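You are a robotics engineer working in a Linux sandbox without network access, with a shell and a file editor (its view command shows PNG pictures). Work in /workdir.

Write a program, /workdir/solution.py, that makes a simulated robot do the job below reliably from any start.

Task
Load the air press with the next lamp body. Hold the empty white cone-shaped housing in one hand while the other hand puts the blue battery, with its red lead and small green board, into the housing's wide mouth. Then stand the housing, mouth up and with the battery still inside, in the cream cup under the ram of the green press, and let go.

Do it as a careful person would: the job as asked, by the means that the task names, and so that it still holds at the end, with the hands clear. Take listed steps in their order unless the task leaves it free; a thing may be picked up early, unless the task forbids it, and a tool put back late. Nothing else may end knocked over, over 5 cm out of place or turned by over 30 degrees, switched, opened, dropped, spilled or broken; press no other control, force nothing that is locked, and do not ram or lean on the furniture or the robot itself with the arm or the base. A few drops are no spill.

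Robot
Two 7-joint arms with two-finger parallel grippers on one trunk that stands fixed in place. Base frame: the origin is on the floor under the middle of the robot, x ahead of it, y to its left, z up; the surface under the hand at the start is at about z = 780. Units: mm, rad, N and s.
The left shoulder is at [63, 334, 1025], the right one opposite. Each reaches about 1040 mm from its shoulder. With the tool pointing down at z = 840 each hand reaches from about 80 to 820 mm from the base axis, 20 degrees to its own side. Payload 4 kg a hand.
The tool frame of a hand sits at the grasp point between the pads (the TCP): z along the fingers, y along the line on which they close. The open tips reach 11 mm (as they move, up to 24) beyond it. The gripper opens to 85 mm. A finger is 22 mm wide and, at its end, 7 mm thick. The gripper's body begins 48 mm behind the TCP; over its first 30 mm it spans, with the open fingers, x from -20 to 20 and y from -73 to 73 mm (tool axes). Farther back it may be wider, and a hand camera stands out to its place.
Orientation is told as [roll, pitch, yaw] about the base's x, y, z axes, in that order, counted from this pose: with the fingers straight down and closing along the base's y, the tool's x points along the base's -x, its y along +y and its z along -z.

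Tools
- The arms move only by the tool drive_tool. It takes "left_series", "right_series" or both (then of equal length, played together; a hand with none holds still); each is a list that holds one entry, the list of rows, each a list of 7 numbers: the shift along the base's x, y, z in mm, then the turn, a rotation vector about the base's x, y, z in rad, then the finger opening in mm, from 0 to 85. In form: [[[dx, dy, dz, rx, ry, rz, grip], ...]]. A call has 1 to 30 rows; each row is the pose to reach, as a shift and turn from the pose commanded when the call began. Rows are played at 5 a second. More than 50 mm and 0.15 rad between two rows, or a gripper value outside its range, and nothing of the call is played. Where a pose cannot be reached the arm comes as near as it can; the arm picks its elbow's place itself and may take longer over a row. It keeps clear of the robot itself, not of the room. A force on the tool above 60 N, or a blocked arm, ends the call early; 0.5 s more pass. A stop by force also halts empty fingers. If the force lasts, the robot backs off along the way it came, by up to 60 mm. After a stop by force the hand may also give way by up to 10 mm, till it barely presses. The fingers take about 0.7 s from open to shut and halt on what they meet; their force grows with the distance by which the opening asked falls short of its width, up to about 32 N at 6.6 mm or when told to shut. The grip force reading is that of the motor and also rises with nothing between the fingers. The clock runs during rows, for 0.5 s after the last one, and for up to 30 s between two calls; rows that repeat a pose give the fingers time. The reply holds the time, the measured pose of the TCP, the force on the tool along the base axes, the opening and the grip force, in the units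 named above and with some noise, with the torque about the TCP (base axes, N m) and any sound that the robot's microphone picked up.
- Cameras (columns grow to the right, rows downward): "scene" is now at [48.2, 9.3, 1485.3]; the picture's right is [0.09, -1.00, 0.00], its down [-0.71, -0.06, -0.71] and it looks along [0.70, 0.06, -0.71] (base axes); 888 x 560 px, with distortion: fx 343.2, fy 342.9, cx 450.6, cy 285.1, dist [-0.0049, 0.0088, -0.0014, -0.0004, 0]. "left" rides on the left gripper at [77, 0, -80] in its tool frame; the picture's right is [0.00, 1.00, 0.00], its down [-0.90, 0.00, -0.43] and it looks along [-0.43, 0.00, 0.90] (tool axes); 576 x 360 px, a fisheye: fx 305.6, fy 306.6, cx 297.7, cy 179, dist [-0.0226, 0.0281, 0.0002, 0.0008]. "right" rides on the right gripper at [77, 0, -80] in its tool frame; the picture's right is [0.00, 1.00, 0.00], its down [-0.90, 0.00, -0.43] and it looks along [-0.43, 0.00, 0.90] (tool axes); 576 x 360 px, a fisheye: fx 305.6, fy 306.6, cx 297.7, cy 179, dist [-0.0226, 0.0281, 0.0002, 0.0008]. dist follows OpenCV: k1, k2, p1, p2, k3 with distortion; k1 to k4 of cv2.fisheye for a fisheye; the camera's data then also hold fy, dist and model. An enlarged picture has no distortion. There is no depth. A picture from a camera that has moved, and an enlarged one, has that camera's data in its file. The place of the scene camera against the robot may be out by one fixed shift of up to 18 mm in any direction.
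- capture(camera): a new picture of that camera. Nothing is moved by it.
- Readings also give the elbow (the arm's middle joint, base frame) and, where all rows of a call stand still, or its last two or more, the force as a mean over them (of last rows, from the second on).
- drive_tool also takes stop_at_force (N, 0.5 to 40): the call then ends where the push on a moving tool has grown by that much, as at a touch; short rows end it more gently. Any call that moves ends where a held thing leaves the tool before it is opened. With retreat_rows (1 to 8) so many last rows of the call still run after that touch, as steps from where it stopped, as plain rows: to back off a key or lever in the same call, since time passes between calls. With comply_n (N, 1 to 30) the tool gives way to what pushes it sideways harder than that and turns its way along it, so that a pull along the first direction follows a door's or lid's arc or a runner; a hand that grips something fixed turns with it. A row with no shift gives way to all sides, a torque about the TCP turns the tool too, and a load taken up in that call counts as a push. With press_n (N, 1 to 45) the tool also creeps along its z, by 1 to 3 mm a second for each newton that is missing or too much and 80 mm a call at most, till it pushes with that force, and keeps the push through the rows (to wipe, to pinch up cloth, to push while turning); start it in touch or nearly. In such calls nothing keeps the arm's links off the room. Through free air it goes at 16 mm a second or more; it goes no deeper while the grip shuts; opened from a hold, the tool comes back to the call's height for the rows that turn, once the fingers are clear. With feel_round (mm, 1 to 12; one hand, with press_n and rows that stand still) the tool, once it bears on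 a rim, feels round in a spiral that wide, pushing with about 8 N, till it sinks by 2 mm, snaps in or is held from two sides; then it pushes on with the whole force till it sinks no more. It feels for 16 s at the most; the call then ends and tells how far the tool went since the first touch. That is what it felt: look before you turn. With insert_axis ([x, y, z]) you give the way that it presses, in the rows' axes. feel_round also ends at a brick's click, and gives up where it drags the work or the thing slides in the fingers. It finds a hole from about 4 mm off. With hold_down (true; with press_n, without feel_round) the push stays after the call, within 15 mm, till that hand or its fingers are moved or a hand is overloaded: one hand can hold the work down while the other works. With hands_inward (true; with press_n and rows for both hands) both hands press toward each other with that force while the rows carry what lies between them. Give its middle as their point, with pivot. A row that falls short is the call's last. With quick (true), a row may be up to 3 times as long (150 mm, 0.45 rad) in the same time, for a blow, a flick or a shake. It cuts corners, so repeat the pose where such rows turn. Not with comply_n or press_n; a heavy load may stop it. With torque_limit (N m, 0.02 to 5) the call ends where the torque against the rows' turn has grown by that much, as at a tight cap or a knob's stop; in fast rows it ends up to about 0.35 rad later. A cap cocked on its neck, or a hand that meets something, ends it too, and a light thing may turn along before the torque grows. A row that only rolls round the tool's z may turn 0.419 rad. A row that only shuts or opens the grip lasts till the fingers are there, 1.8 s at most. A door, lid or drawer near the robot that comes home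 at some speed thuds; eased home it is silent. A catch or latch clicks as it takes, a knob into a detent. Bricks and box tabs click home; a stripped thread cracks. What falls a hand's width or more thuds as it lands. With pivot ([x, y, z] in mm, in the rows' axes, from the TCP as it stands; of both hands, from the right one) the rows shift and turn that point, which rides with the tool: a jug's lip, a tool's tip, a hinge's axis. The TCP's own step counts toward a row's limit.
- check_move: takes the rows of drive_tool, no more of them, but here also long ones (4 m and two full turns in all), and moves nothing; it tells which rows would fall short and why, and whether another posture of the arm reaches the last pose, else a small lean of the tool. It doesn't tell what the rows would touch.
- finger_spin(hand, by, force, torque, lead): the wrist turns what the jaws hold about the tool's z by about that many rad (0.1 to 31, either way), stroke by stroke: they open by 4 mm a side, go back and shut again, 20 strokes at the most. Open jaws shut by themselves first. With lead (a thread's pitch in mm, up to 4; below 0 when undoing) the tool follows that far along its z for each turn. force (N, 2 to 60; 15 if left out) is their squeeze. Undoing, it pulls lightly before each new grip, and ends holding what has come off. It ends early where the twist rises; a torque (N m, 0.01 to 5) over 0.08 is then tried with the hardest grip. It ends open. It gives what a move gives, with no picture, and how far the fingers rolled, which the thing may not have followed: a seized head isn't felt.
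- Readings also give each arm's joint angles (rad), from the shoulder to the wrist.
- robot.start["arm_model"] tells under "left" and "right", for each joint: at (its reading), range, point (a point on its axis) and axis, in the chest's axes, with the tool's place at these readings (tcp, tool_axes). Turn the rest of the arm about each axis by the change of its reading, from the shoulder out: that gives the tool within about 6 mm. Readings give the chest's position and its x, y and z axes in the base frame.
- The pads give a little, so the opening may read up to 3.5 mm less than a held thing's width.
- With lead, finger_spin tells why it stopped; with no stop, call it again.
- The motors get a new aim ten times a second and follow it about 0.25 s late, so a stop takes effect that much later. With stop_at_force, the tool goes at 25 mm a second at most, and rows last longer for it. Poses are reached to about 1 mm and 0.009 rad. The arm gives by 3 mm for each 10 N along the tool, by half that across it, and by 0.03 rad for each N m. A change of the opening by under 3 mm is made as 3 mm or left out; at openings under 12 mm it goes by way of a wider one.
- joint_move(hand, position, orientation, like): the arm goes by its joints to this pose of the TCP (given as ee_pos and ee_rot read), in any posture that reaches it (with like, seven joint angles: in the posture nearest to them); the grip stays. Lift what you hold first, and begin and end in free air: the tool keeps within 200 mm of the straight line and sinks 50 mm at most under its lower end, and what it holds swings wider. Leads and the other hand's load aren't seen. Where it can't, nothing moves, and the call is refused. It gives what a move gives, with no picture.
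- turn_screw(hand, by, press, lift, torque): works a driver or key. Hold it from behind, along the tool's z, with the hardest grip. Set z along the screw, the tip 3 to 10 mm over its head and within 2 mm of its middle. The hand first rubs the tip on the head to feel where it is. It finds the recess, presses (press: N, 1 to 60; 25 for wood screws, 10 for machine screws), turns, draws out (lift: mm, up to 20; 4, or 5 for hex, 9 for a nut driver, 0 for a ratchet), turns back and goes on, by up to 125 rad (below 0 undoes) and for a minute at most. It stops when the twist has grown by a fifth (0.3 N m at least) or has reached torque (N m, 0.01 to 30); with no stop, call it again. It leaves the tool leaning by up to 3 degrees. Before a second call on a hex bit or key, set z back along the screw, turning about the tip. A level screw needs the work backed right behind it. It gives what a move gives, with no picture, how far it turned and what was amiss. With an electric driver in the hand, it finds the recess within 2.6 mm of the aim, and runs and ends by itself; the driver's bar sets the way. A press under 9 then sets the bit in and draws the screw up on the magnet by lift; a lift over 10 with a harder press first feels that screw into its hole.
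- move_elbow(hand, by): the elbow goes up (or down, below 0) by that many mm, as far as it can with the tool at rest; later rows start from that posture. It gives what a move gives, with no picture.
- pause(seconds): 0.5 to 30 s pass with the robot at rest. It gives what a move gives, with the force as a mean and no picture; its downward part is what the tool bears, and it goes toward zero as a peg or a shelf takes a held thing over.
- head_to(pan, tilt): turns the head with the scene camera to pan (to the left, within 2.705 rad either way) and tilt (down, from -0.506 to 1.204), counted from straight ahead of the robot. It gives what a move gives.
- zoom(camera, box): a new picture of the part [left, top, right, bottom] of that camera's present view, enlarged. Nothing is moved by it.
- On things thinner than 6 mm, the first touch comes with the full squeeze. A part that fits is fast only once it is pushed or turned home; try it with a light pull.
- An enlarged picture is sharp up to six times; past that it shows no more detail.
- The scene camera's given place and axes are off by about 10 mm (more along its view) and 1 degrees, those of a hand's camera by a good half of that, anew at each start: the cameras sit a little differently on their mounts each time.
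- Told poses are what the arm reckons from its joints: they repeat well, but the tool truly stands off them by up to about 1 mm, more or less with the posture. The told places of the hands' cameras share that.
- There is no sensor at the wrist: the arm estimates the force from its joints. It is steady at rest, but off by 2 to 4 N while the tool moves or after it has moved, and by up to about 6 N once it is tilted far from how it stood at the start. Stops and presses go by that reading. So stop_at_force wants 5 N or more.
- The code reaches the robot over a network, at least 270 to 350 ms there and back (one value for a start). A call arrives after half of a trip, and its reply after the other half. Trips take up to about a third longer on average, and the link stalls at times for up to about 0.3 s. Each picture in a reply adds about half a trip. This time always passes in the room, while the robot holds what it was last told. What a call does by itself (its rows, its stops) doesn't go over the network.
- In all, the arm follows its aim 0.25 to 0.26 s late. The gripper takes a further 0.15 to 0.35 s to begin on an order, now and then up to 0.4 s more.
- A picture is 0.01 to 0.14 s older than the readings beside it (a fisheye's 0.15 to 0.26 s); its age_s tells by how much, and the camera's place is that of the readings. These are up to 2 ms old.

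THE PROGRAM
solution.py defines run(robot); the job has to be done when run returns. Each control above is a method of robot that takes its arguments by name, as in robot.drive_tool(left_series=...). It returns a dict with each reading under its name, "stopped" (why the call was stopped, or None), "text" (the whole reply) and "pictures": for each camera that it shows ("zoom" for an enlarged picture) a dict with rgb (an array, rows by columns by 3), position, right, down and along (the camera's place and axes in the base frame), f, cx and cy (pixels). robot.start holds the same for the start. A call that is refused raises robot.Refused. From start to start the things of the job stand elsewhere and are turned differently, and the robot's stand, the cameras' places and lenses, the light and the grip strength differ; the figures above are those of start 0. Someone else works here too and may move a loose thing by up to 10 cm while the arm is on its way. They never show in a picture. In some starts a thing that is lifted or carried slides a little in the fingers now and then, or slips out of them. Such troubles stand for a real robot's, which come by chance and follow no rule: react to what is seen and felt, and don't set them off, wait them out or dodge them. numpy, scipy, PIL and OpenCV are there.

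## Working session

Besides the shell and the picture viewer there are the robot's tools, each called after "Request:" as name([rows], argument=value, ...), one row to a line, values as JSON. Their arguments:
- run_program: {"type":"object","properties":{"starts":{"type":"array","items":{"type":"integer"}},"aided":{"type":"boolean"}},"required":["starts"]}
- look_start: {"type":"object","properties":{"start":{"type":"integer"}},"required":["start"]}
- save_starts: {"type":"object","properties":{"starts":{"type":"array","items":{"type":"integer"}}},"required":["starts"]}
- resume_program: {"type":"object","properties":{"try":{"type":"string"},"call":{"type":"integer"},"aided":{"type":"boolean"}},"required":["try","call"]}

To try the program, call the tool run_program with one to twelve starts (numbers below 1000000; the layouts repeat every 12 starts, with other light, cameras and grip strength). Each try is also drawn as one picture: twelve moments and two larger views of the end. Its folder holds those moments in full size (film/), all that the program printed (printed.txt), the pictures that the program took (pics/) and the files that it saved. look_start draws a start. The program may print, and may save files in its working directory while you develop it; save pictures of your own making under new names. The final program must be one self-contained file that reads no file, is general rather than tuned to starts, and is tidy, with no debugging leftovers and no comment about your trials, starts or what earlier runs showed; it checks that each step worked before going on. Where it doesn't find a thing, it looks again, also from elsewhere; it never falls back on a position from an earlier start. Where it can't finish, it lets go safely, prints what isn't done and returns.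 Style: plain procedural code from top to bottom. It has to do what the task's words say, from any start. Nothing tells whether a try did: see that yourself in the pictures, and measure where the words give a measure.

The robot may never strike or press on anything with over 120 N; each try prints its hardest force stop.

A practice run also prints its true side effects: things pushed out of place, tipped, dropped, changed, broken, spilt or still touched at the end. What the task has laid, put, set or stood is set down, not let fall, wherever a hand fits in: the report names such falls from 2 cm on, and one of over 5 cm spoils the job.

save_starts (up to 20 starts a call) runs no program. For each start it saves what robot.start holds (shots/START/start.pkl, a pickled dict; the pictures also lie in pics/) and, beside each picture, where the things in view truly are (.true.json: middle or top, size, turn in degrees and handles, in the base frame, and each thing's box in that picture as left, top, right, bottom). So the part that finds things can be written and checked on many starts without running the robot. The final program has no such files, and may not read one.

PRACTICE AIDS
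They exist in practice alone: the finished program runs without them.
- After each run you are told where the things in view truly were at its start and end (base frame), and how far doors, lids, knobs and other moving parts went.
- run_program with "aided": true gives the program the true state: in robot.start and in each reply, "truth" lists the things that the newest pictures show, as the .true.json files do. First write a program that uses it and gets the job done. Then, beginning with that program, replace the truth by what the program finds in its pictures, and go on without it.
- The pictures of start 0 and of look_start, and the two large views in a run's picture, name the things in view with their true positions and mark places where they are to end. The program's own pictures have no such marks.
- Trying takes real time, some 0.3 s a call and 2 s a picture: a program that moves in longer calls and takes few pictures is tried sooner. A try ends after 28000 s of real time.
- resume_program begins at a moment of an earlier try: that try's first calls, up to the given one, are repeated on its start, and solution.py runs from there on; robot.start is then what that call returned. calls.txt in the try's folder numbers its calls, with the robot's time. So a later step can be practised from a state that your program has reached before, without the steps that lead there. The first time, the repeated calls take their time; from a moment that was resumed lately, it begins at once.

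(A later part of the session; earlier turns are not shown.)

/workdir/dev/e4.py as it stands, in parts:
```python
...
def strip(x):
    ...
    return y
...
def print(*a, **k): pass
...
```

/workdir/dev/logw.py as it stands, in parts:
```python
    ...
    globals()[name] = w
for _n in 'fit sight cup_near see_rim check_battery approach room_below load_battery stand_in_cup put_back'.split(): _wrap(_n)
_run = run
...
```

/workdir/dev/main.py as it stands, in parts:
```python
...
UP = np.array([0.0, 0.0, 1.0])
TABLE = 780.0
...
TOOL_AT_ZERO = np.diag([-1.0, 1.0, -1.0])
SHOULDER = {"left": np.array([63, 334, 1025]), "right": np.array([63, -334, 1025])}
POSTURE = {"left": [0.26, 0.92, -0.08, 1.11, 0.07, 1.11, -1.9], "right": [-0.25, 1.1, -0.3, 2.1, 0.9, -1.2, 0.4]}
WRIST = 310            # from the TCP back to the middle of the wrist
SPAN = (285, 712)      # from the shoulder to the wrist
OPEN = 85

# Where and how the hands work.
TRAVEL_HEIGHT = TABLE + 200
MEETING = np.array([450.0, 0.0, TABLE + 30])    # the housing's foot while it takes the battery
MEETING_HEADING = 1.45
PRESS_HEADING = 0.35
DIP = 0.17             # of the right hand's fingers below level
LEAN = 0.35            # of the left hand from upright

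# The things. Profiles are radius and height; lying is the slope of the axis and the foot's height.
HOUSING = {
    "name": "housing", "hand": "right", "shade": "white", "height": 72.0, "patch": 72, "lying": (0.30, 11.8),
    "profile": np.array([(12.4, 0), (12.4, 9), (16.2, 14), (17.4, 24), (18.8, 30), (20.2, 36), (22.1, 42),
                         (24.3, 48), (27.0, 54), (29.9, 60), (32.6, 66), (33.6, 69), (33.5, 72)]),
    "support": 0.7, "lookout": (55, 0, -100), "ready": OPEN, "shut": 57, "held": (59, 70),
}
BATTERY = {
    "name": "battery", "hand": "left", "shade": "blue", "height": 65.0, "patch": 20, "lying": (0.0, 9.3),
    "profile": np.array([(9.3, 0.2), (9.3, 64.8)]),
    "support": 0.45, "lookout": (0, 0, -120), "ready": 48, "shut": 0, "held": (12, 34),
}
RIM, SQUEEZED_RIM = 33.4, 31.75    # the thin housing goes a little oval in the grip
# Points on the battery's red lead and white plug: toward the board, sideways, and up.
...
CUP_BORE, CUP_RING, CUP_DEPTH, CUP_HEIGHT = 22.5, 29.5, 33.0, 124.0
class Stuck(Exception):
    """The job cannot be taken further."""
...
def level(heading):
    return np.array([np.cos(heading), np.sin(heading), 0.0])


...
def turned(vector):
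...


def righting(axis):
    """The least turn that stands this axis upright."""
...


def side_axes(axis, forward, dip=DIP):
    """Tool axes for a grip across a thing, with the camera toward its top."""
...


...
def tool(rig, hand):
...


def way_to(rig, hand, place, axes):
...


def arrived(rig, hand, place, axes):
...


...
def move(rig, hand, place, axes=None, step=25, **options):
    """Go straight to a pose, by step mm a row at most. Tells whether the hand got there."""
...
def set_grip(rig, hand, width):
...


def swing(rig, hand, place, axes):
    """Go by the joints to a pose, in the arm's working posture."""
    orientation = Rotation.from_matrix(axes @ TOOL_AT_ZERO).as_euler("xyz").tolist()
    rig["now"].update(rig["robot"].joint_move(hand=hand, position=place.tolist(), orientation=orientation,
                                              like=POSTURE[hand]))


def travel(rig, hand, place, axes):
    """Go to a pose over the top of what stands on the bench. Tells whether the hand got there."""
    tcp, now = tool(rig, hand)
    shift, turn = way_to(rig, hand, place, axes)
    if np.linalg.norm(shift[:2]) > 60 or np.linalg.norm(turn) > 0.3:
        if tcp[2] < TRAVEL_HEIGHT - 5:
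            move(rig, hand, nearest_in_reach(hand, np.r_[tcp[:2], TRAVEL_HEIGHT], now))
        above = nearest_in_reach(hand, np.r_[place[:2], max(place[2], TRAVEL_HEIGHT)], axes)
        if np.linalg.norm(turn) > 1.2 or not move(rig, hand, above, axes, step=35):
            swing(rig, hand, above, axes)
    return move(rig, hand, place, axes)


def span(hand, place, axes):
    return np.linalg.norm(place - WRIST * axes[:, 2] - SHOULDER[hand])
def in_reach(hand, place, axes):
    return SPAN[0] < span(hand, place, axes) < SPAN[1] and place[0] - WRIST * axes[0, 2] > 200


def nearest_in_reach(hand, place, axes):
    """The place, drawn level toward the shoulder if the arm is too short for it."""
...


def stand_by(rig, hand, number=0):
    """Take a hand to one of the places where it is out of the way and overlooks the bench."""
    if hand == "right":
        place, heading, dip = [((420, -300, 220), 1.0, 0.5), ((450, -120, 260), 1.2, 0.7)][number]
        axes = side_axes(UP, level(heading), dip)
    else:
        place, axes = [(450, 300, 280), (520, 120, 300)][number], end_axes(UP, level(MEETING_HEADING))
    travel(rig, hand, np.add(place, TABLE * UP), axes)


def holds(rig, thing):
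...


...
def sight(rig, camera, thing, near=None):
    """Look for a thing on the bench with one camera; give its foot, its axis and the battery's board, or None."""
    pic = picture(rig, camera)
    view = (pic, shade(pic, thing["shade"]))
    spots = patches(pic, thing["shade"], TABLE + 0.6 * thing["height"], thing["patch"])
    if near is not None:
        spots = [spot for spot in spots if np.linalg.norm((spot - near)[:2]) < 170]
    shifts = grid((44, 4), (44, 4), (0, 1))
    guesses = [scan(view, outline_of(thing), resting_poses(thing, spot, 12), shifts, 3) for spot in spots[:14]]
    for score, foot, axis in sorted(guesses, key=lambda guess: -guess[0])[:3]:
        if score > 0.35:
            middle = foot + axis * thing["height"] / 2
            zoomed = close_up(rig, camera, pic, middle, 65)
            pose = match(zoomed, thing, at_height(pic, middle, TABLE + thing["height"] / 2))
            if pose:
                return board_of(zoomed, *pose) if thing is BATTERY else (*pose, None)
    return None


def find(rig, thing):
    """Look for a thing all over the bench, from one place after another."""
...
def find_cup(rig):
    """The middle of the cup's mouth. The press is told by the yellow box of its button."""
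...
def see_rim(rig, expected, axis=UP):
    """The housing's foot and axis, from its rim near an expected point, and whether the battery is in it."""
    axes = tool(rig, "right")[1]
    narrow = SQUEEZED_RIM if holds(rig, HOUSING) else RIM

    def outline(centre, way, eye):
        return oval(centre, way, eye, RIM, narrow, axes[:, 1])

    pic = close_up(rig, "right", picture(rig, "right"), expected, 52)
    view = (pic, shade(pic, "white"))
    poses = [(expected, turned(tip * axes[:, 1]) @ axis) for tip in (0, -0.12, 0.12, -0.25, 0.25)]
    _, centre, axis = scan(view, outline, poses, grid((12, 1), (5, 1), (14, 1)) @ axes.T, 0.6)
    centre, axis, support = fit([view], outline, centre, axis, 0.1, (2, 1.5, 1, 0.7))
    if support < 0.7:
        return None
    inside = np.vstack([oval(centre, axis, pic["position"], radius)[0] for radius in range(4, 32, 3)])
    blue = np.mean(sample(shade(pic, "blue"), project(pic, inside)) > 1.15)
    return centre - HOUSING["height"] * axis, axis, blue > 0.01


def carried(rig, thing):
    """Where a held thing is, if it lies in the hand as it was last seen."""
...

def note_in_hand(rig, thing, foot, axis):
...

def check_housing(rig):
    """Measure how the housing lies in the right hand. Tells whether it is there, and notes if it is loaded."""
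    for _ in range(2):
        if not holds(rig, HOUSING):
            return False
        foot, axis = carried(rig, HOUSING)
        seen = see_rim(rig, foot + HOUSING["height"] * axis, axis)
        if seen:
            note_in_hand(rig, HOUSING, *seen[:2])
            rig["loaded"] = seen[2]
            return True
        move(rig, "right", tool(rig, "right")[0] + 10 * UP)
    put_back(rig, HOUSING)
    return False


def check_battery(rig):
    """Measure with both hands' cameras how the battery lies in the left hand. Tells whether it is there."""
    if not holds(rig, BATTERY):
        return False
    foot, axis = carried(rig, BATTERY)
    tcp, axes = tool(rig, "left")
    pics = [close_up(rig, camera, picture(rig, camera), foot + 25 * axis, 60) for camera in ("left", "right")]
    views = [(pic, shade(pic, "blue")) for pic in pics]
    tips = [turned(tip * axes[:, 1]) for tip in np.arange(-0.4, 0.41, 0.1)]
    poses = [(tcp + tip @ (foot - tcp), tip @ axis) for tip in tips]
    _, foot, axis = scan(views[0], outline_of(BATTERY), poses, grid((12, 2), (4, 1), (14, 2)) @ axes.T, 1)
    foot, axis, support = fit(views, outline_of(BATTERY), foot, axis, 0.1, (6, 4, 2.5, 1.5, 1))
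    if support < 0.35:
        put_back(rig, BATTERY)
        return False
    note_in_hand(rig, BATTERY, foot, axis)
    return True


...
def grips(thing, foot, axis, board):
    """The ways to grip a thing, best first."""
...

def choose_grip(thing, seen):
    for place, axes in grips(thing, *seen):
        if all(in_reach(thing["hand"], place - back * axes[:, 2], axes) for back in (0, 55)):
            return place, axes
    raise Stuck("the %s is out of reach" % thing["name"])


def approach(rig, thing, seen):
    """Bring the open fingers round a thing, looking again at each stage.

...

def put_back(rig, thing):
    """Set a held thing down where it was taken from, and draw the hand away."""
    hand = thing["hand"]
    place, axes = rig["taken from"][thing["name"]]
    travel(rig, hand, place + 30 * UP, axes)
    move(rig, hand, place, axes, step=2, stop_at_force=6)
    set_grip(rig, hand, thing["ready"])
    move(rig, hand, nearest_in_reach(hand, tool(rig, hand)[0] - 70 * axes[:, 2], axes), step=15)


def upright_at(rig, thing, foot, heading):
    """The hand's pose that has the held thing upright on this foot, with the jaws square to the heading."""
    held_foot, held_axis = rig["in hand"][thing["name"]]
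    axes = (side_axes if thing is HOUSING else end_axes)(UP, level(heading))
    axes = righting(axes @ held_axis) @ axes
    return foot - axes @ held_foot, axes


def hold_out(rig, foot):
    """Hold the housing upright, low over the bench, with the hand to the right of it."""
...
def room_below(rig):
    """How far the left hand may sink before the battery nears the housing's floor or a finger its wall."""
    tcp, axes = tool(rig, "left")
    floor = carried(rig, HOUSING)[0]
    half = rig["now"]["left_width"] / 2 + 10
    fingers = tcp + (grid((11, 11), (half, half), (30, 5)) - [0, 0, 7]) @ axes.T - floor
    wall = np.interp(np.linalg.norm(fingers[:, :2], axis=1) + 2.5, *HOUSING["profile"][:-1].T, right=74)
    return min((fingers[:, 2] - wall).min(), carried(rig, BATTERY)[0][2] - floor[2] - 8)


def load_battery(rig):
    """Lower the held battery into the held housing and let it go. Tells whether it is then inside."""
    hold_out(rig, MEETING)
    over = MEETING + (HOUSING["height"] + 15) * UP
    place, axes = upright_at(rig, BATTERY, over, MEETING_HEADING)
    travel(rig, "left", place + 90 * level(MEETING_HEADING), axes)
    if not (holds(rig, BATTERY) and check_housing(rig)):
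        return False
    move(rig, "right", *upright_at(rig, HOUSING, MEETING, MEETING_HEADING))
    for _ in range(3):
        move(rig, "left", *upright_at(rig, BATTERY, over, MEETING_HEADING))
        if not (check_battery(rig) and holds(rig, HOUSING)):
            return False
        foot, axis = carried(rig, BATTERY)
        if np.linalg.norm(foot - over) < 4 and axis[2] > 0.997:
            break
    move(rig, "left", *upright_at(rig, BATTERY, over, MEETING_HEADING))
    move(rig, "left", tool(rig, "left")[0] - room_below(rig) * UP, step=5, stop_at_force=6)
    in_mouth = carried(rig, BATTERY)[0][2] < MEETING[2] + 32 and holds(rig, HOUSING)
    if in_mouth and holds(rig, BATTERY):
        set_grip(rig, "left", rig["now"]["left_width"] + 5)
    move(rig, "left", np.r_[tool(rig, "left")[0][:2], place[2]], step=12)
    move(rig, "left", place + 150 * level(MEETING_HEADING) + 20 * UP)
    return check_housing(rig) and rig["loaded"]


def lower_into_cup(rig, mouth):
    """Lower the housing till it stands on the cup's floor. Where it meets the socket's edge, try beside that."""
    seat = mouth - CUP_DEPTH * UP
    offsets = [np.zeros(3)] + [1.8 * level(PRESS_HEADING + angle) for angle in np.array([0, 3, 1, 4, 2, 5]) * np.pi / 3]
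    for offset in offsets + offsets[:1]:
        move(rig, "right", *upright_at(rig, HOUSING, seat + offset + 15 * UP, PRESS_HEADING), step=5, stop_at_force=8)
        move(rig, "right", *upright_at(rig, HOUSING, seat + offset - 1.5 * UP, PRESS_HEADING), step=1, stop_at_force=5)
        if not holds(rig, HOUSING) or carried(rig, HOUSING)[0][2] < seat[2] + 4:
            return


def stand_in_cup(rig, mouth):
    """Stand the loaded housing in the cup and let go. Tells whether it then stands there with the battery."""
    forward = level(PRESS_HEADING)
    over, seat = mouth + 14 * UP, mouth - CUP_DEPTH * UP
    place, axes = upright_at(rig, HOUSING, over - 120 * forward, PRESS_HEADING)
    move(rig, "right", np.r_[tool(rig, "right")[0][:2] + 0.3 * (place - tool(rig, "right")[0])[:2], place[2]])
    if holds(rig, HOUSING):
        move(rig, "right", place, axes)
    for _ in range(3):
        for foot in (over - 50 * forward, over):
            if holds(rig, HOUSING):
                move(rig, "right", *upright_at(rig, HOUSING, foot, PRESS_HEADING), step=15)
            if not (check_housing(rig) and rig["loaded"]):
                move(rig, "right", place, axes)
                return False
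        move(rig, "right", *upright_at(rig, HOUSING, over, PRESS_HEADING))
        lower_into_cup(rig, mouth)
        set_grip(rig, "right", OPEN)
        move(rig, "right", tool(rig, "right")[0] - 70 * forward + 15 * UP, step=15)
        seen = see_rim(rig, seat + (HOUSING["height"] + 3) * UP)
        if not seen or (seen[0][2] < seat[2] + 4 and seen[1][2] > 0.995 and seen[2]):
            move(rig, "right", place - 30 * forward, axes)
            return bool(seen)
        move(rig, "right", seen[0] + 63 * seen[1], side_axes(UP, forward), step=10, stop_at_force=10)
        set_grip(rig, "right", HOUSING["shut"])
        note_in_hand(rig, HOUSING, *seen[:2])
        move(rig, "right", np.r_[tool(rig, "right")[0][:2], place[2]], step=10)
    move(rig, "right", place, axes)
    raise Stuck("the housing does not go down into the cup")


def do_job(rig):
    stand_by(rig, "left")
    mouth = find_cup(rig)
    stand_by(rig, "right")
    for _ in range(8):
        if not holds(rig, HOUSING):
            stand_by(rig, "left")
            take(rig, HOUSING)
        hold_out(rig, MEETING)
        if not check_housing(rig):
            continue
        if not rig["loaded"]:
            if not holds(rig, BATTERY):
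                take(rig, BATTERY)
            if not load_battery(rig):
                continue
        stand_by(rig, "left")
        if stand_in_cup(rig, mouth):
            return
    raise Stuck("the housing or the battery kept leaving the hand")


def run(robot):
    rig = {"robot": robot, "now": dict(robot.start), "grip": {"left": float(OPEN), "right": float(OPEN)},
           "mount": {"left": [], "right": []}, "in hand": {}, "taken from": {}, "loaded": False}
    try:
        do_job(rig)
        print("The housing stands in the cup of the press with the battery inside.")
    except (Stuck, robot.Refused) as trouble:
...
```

```bash
cd /workdir && cp dev/main.py dev/main_v1.py && python - <<'E'
s=open('dev/main.py').read()
def rep(a,b,n=1):
    global s
    assert s.count(a)==n,(a,s.count(a)); s=s.replace(a,b)
def func(name,new):
    global s
    i=s.index('def %s('%name); j=s.find('\n\n\n',i)
    if j<0: j=len(s)-1
    s=s[:i]+new.strip('\n')+s[j:]
rep('''POSTURE = {"left": [0.26, 0.92, -0.08, 1.11, 0.07, 1.11, -1.9], "right": [-0.25, 1.1, -0.3, 2.1, 0.9, -1.2, 0.4]}
''','''DOWN_POSTURE = {"left": [0.26, 0.8, -0.1, 1.2, 0.0, 1.15], "right": [-0.26, 0.8, 0.1, 1.2, 0.0, 1.15]}
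SIDE_POSTURE = [-0.25, 1.1, -0.3, 2.1, 0.9, -1.2, 0.4]
''')
rep('''SPAN = (285, 712)      # from the shoulder to the wrist
''','''SPAN = (285, 712)      # from the shoulder to the wrist
LEAST_X = {"left": 200, "right": 312}    # of the wrist
''')
rep('''DIP = 0.17             # of the right hand's fingers below level
''','''DIP = 0.17             # of the right hand's fingers below level
DIP_RANGE = (0.04, 0.3)    # beyond it the wrist nears the bench or the camera the ram
''')
rep('''RIM, SQUEEZED_RIM = 33.4, 31.75    # the thin housing goes a little oval in the grip''',
'''RIM, RIM_GIVE = 33.4, 0.085    # the thin housing goes oval by that much for each N of the grip''')
rep('''    narrow = SQUEEZED_RIM if holds(rig, HOUSING) else RIM
''','''    narrow = RIM - RIM_GIVE * rig["now"]["right_grasp_force"]
''')
func('swing','''
def swing(rig, hand, place, axes):
    """Go by the joints to a pose, in the posture that suits the way the tool points."""
    orientation = Rotation.from_matrix(axes @ TOOL_AT_ZERO).as_euler("xyz").tolist()
    roll = (np.pi - 0.45 - np.arctan2(axes[1, 0], axes[0, 0])) % (2 * np.pi) - np.pi
    like = SIDE_POSTURE if hand == "right" and axes[2, 2] > -0.75 else DOWN_POSTURE[hand] + [float(roll)]
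    try:
        rig["now"].update(rig["robot"].joint_move(hand=hand, position=place.tolist(), orientation=orientation, like=like))
    except rig["robot"].Refused:
        return False
    return True
''')
func('travel','''
def travel(rig, hand, place, axes):
    """Go to a pose over the top of what stands on the bench. Tells whether the hand got there."""
    tcp, now = tool(rig, hand)
    shift, turn = way_to(rig, hand, place, axes)
    if np.linalg.norm(shift[:2]) > 60 or np.linalg.norm(turn) > 0.3:
        if tcp[2] < TRAVEL_HEIGHT - 5:
            move(rig, hand, nearest_in_reach(hand, np.r_[tcp[:2], TRAVEL_HEIGHT], now))
        above = nearest_in_reach(hand, np.r_[place[:2], max(place[2], TRAVEL_HEIGHT)], axes)
        if not (np.linalg.norm(turn) > 1.2 and swing(rig, hand, above, axes)
                or move(rig, hand, above, axes, step=35) or swing(rig, hand, above, axes)):
            return False
    return arrived(rig, hand, place, axes) and place[2] >= TRAVEL_HEIGHT or move(rig, hand, place, axes)
''')
rep('''place[0] - WRIST * axes[0, 2] > 200''','''place[0] - WRIST * axes[0, 2] > LEAST_X[hand]''')
rep('''[((420, -300, 220), 1.0, 0.5), ((450, -120, 260), 1.2, 0.7)]''','''[((465, -300, 220), 1.0, 0.5), ((450, -120, 260), 1.2, 0.7)]''')
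rep('''        spots = [spot for spot in spots if np.linalg.norm((spot - near)[:2]) < 170]
''','''        spots = [near] + [spot for spot in spots if np.linalg.norm((spot - near)[:2]) < 170]
''')
func('check_housing','''
def check_housing(rig):
    """Measure how the housing lies in the right hand, and whether it is loaded. Tells whether the grip will do."""
    for _ in range(2):
        if not holds(rig, HOUSING):
            return False
        foot, axis = carried(rig, HOUSING)
        seen = see_rim(rig, foot + HOUSING["height"] * axis, axis)
        if seen:
            note_in_hand(rig, HOUSING, *seen[:2])
            rig["loaded"] = seen[2]
            return (upright_at(rig, HOUSING, foot, 0)[1] @ rig["in hand"]["housing"][1])[2] > np.cos(0.09)
    return False
''')
rep('''    if support < 0.35:
        put_back(rig, BATTERY)
        return False
    note_in_hand(rig, BATTERY, foot, axis)
    return True
''','''    if support > 0.35:
        note_in_hand(rig, BATTERY, foot, axis)
    return support > 0.35
''')
func('choose_grip','''
def choose_grip(thing, seen):
    hand = thing["hand"]
    for place, axes in grips(thing, *seen):
        lookout = nearest_in_reach(hand, place + axes @ thing["lookout"], axes)
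        if all(in_reach(hand, stage, axes) for stage in (place, place - 55 * axes[:, 2], lookout)):
            return place, axes
    raise Stuck("the %s is out of reach" % thing["name"])
''')
func('take','''
def take(rig, thing, seen=None):
    """Pick a thing off the bench and lift it a little."""
    hand = thing["hand"]
    for _ in range(7):
        if rig["grip"][hand] != OPEN:
            set_grip(rig, hand, OPEN)
        round_it, seen = approach(rig, thing, seen or find(rig, thing))
        if not round_it:
            continue
        set_grip(rig, hand, thing["shut"])
        note_in_hand(rig, thing, *seen[:2])
        rig["taken from"][thing["name"]] = np.r_[seen[0][:2], TABLE]
        move(rig, hand, tool(rig, hand)[0] + 30 * UP, step=10)
        if holds(rig, thing):
            return
        set_grip(rig, hand, OPEN)
        stand_by(rig, hand)
        seen = None
    raise Stuck("the %s could not be picked up" % thing["name"])
''')
func('put_back','''
def put_back(rig, thing):
    """Stand a held thing where it was taken from, and draw the hand away."""
    hand = thing["hand"]
    place, axes = upright_at(rig, thing, rig["taken from"][thing["name"]], MEETING_HEADING, most_dip=0.9)
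    travel(rig, hand, place + 20 * UP, axes)
    move(rig, hand, place - 2 * UP, axes, step=2, stop_at_force=5)
    set_grip(rig, hand, thing["ready"])
    move(rig, hand, nearest_in_reach(hand, tool(rig, hand)[0] - 70 * axes[:, 2], axes), step=15)
''')
func('upright_at','''
def upright_at(rig, thing, foot, heading, most_dip=DIP_RANGE[1]):
    """The hand's pose that has the held thing on this foot, as upright as may be, the jaws square to the heading."""
    held_foot, held_axis = rig["in hand"][thing["name"]]
    axes = (side_axes if thing is HOUSING else end_axes)(UP, level(heading))
    axes = righting(axes @ held_axis) @ axes
    if thing is HOUSING:
        dip = np.arcsin(-axes[2, 2])
        axes = turned((dip - np.clip(dip, DIP_RANGE[0], most_dip)) * axes[:, 1]) @ axes
    return foot - axes @ held_foot, axes
''')
rep('''floor[2] - 8)''','''floor[2] - 10)''')
func('load_battery','''
def line_up(rig, over):
    """Bring the held battery upright over the held housing's mouth. Tells whether both are then as they should be."""
    if not (holds(rig, BATTERY) and check_housing(rig)):
        return False
    move(rig, "right", *upright_at(rig, HOUSING, MEETING, MEETING_HEADING))
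    for _ in range(4):
        move(rig, "left", *upright_at(rig, BATTERY, over, MEETING_HEADING))
        if not (check_battery(rig) and holds(rig, HOUSING)):
            return False
        foot, axis = carried(rig, BATTERY)
        if np.linalg.norm(foot - over) < 4 and axis[2] > 0.997:
            return move(rig, "left", *upright_at(rig, BATTERY, over, MEETING_HEADING))
    return False


def load_battery(rig):
    """Lower the held battery into the held housing and let it go. Tells whether it is then inside."""
    hold_out(rig, MEETING)
    over = MEETING + (HOUSING["height"] + 15) * UP
    place, axes = upright_at(rig, BATTERY, over, MEETING_HEADING)
    travel(rig, "left", place + 90 * level(MEETING_HEADING), axes)
    if line_up(rig, over):
        move(rig, "left", tool(rig, "left")[0] - room_below(rig) * UP, step=5, stop_at_force=6)
        if carried(rig, BATTERY)[0][2] < MEETING[2] + 32 and holds(rig, HOUSING) and holds(rig, BATTERY):
            set_grip(rig, "left", rig["now"]["left_width"] + 5)
        move(rig, "left", np.r_[tool(rig, "left")[0][:2], place[2]], step=12)
    move(rig, "left", place + 150 * level(MEETING_HEADING) + 20 * UP)
    housing_held = check_housing(rig)
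    if housing_held and holds(rig, BATTERY):
        put_back(rig, BATTERY)
    return housing_held and rig["loaded"]
''')
func('lower_into_cup','''
def lower_into_cup(rig, mouth):
    """Lower the housing till it stands on the cup's floor. Where it meets the socket's edge, try beside that.

    Tells whether the housing is then deep in the cup.
    """
    seat = mouth - CUP_DEPTH * UP
    offsets = [np.zeros(3)] + [1.8 * level(PRESS_HEADING + angle) for angle in np.array([0, 3, 1, 4, 2, 5]) * np.pi / 3]
    for offset in offsets + offsets[:1]:
        move(rig, "right", *upright_at(rig, HOUSING, seat + offset + 18 * UP, PRESS_HEADING), step=5, stop_at_force=8)
        if not check_housing(rig):
            return False
        move(rig, "right", *upright_at(rig, HOUSING, seat + offset + 15 * UP, PRESS_HEADING), step=5, stop_at_force=8)
        move(rig, "right", *upright_at(rig, HOUSING, seat + offset - 1.5 * UP, PRESS_HEADING), step=1, stop_at_force=5)
        if carried(rig, HOUSING)[0][2] < seat[2] + 4:
            break
    return carried(rig, HOUSING)[0][2] < seat[2] + 12
''')
func('stand_in_cup','''
def stand_in_cup(rig, mouth):
    """Stand the loaded housing in the cup and let go. Tells whether it then stands there with the battery."""
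    forward = level(PRESS_HEADING)
    over, seat = mouth + 14 * UP, mouth - CUP_DEPTH * UP
    place, axes = upright_at(rig, HOUSING, over - 120 * forward, PRESS_HEADING)
    move(rig, "right", np.r_[tool(rig, "right")[0][:2] + 0.3 * (place - tool(rig, "right")[0])[:2], place[2]])
    if holds(rig, HOUSING):
        move(rig, "right", place, axes)
    for _ in range(3):
        if holds(rig, HOUSING):
            move(rig, "right", *upright_at(rig, HOUSING, over - 50 * forward, PRESS_HEADING), step=15)
        if not (check_housing(rig) and rig["loaded"]):
            break
        move(rig, "right", *upright_at(rig, HOUSING, over, PRESS_HEADING), step=10)
        if lower_into_cup(rig, mouth) or not holds(rig, HOUSING):
            set_grip(rig, "right", OPEN)
            move(rig, "right", tool(rig, "right")[0] - 70 * forward + 15 * UP, step=15)
            seen = see_rim(rig, seat + (HOUSING["height"] + 3) * UP)
            if not seen:
                break
            if seen[0][2] < seat[2] + 4 and seen[1][2] > 0.995 and seen[2]:
                return move(rig, "right", place - 30 * forward, axes) or True
            move(rig, "right", seen[0] + 63 * seen[1], side_axes(UP, forward), step=10, stop_at_force=10)
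            set_grip(rig, "right", HOUSING["shut"])
            note_in_hand(rig, HOUSING, *seen[:2])
        move(rig, "right", np.r_[tool(rig, "right")[0][:2], place[2]], step=10)
    move(rig, "right", place, axes)
    return False
''')
func('do_job','''
def do_job(rig):
    stand_by(rig, "left")
    mouth = find_cup(rig)
    stand_by(rig, "right")
    for _ in range(8):
        if not holds(rig, HOUSING):
            stand_by(rig, "left")
            take(rig, HOUSING)
        hold_out(rig, MEETING)
        if not check_housing(rig):
            if holds(rig, HOUSING):
                put_back(rig, HOUSING)
            stand_by(rig, "right")
            continue
        if not rig["loaded"]:
            if not holds(rig, BATTERY):
                seen = find(rig, BATTERY)
                if seen[0][0] < 600 and seen[0][1] < 150:
                    hold_out(rig, np.r_[MEETING[0], max(seen[0][1] - 200, -420), MEETING[2]])
                take(rig, BATTERY, seen)
            if not load_battery(rig):
                continue
        stand_by(rig, "left")
        if stand_in_cup(rig, mouth):
            return
    raise Stuck("the housing or the battery kept leaving the hand")
''')
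open('dev/main.py','w').write(s)
E
python - <<'E'
import sys; sys.path.insert(0,'/workdir/dev')
import numpy as np, main as M
ax=M.side_axes(M.UP,M.level(0.35))
for t in (-0.3,-0.1,0,0.1,0.3):
    a=M.turned(t*ax[:,1])@M.UP
    rig={'in hand':{'housing':(-63*a@ax,a@ax)}}
    p,R=M.upright_at(rig,M.HOUSING,np.zeros(3),0.35)
    print(t,a.round(2),np.arcsin(-R[2,2]).round(3),(R@rig['in hand']['housing'][1]).round(3))
E
sed -i 's/fit sight cup_near see_rim check_battery approach room_below load_battery stand_in_cup put_back/fit sight cup_near see_rim check_battery approach room_below load_battery lower_into_cup stand_in_cup put_back/' dev/logw.py
cat dev/main.py dev/logw.py > solution.py
```

```text
-0.3 [0.28 0.1  0.96] 0.04 [0.159 0.058 0.986]
-0.1 [0.09 0.03 1.  ] 0.07 [0. 0. 1.]
0 [0. 0. 1.] 0.17 [-0. -0.  1.]
0.1 [-0.09 -0.03  1.  ] 0.27 [-0. -0.  1.]
0.3 [-0.28 -0.1   0.96] 0.3 [-0.159 -0.058  0.986]
```

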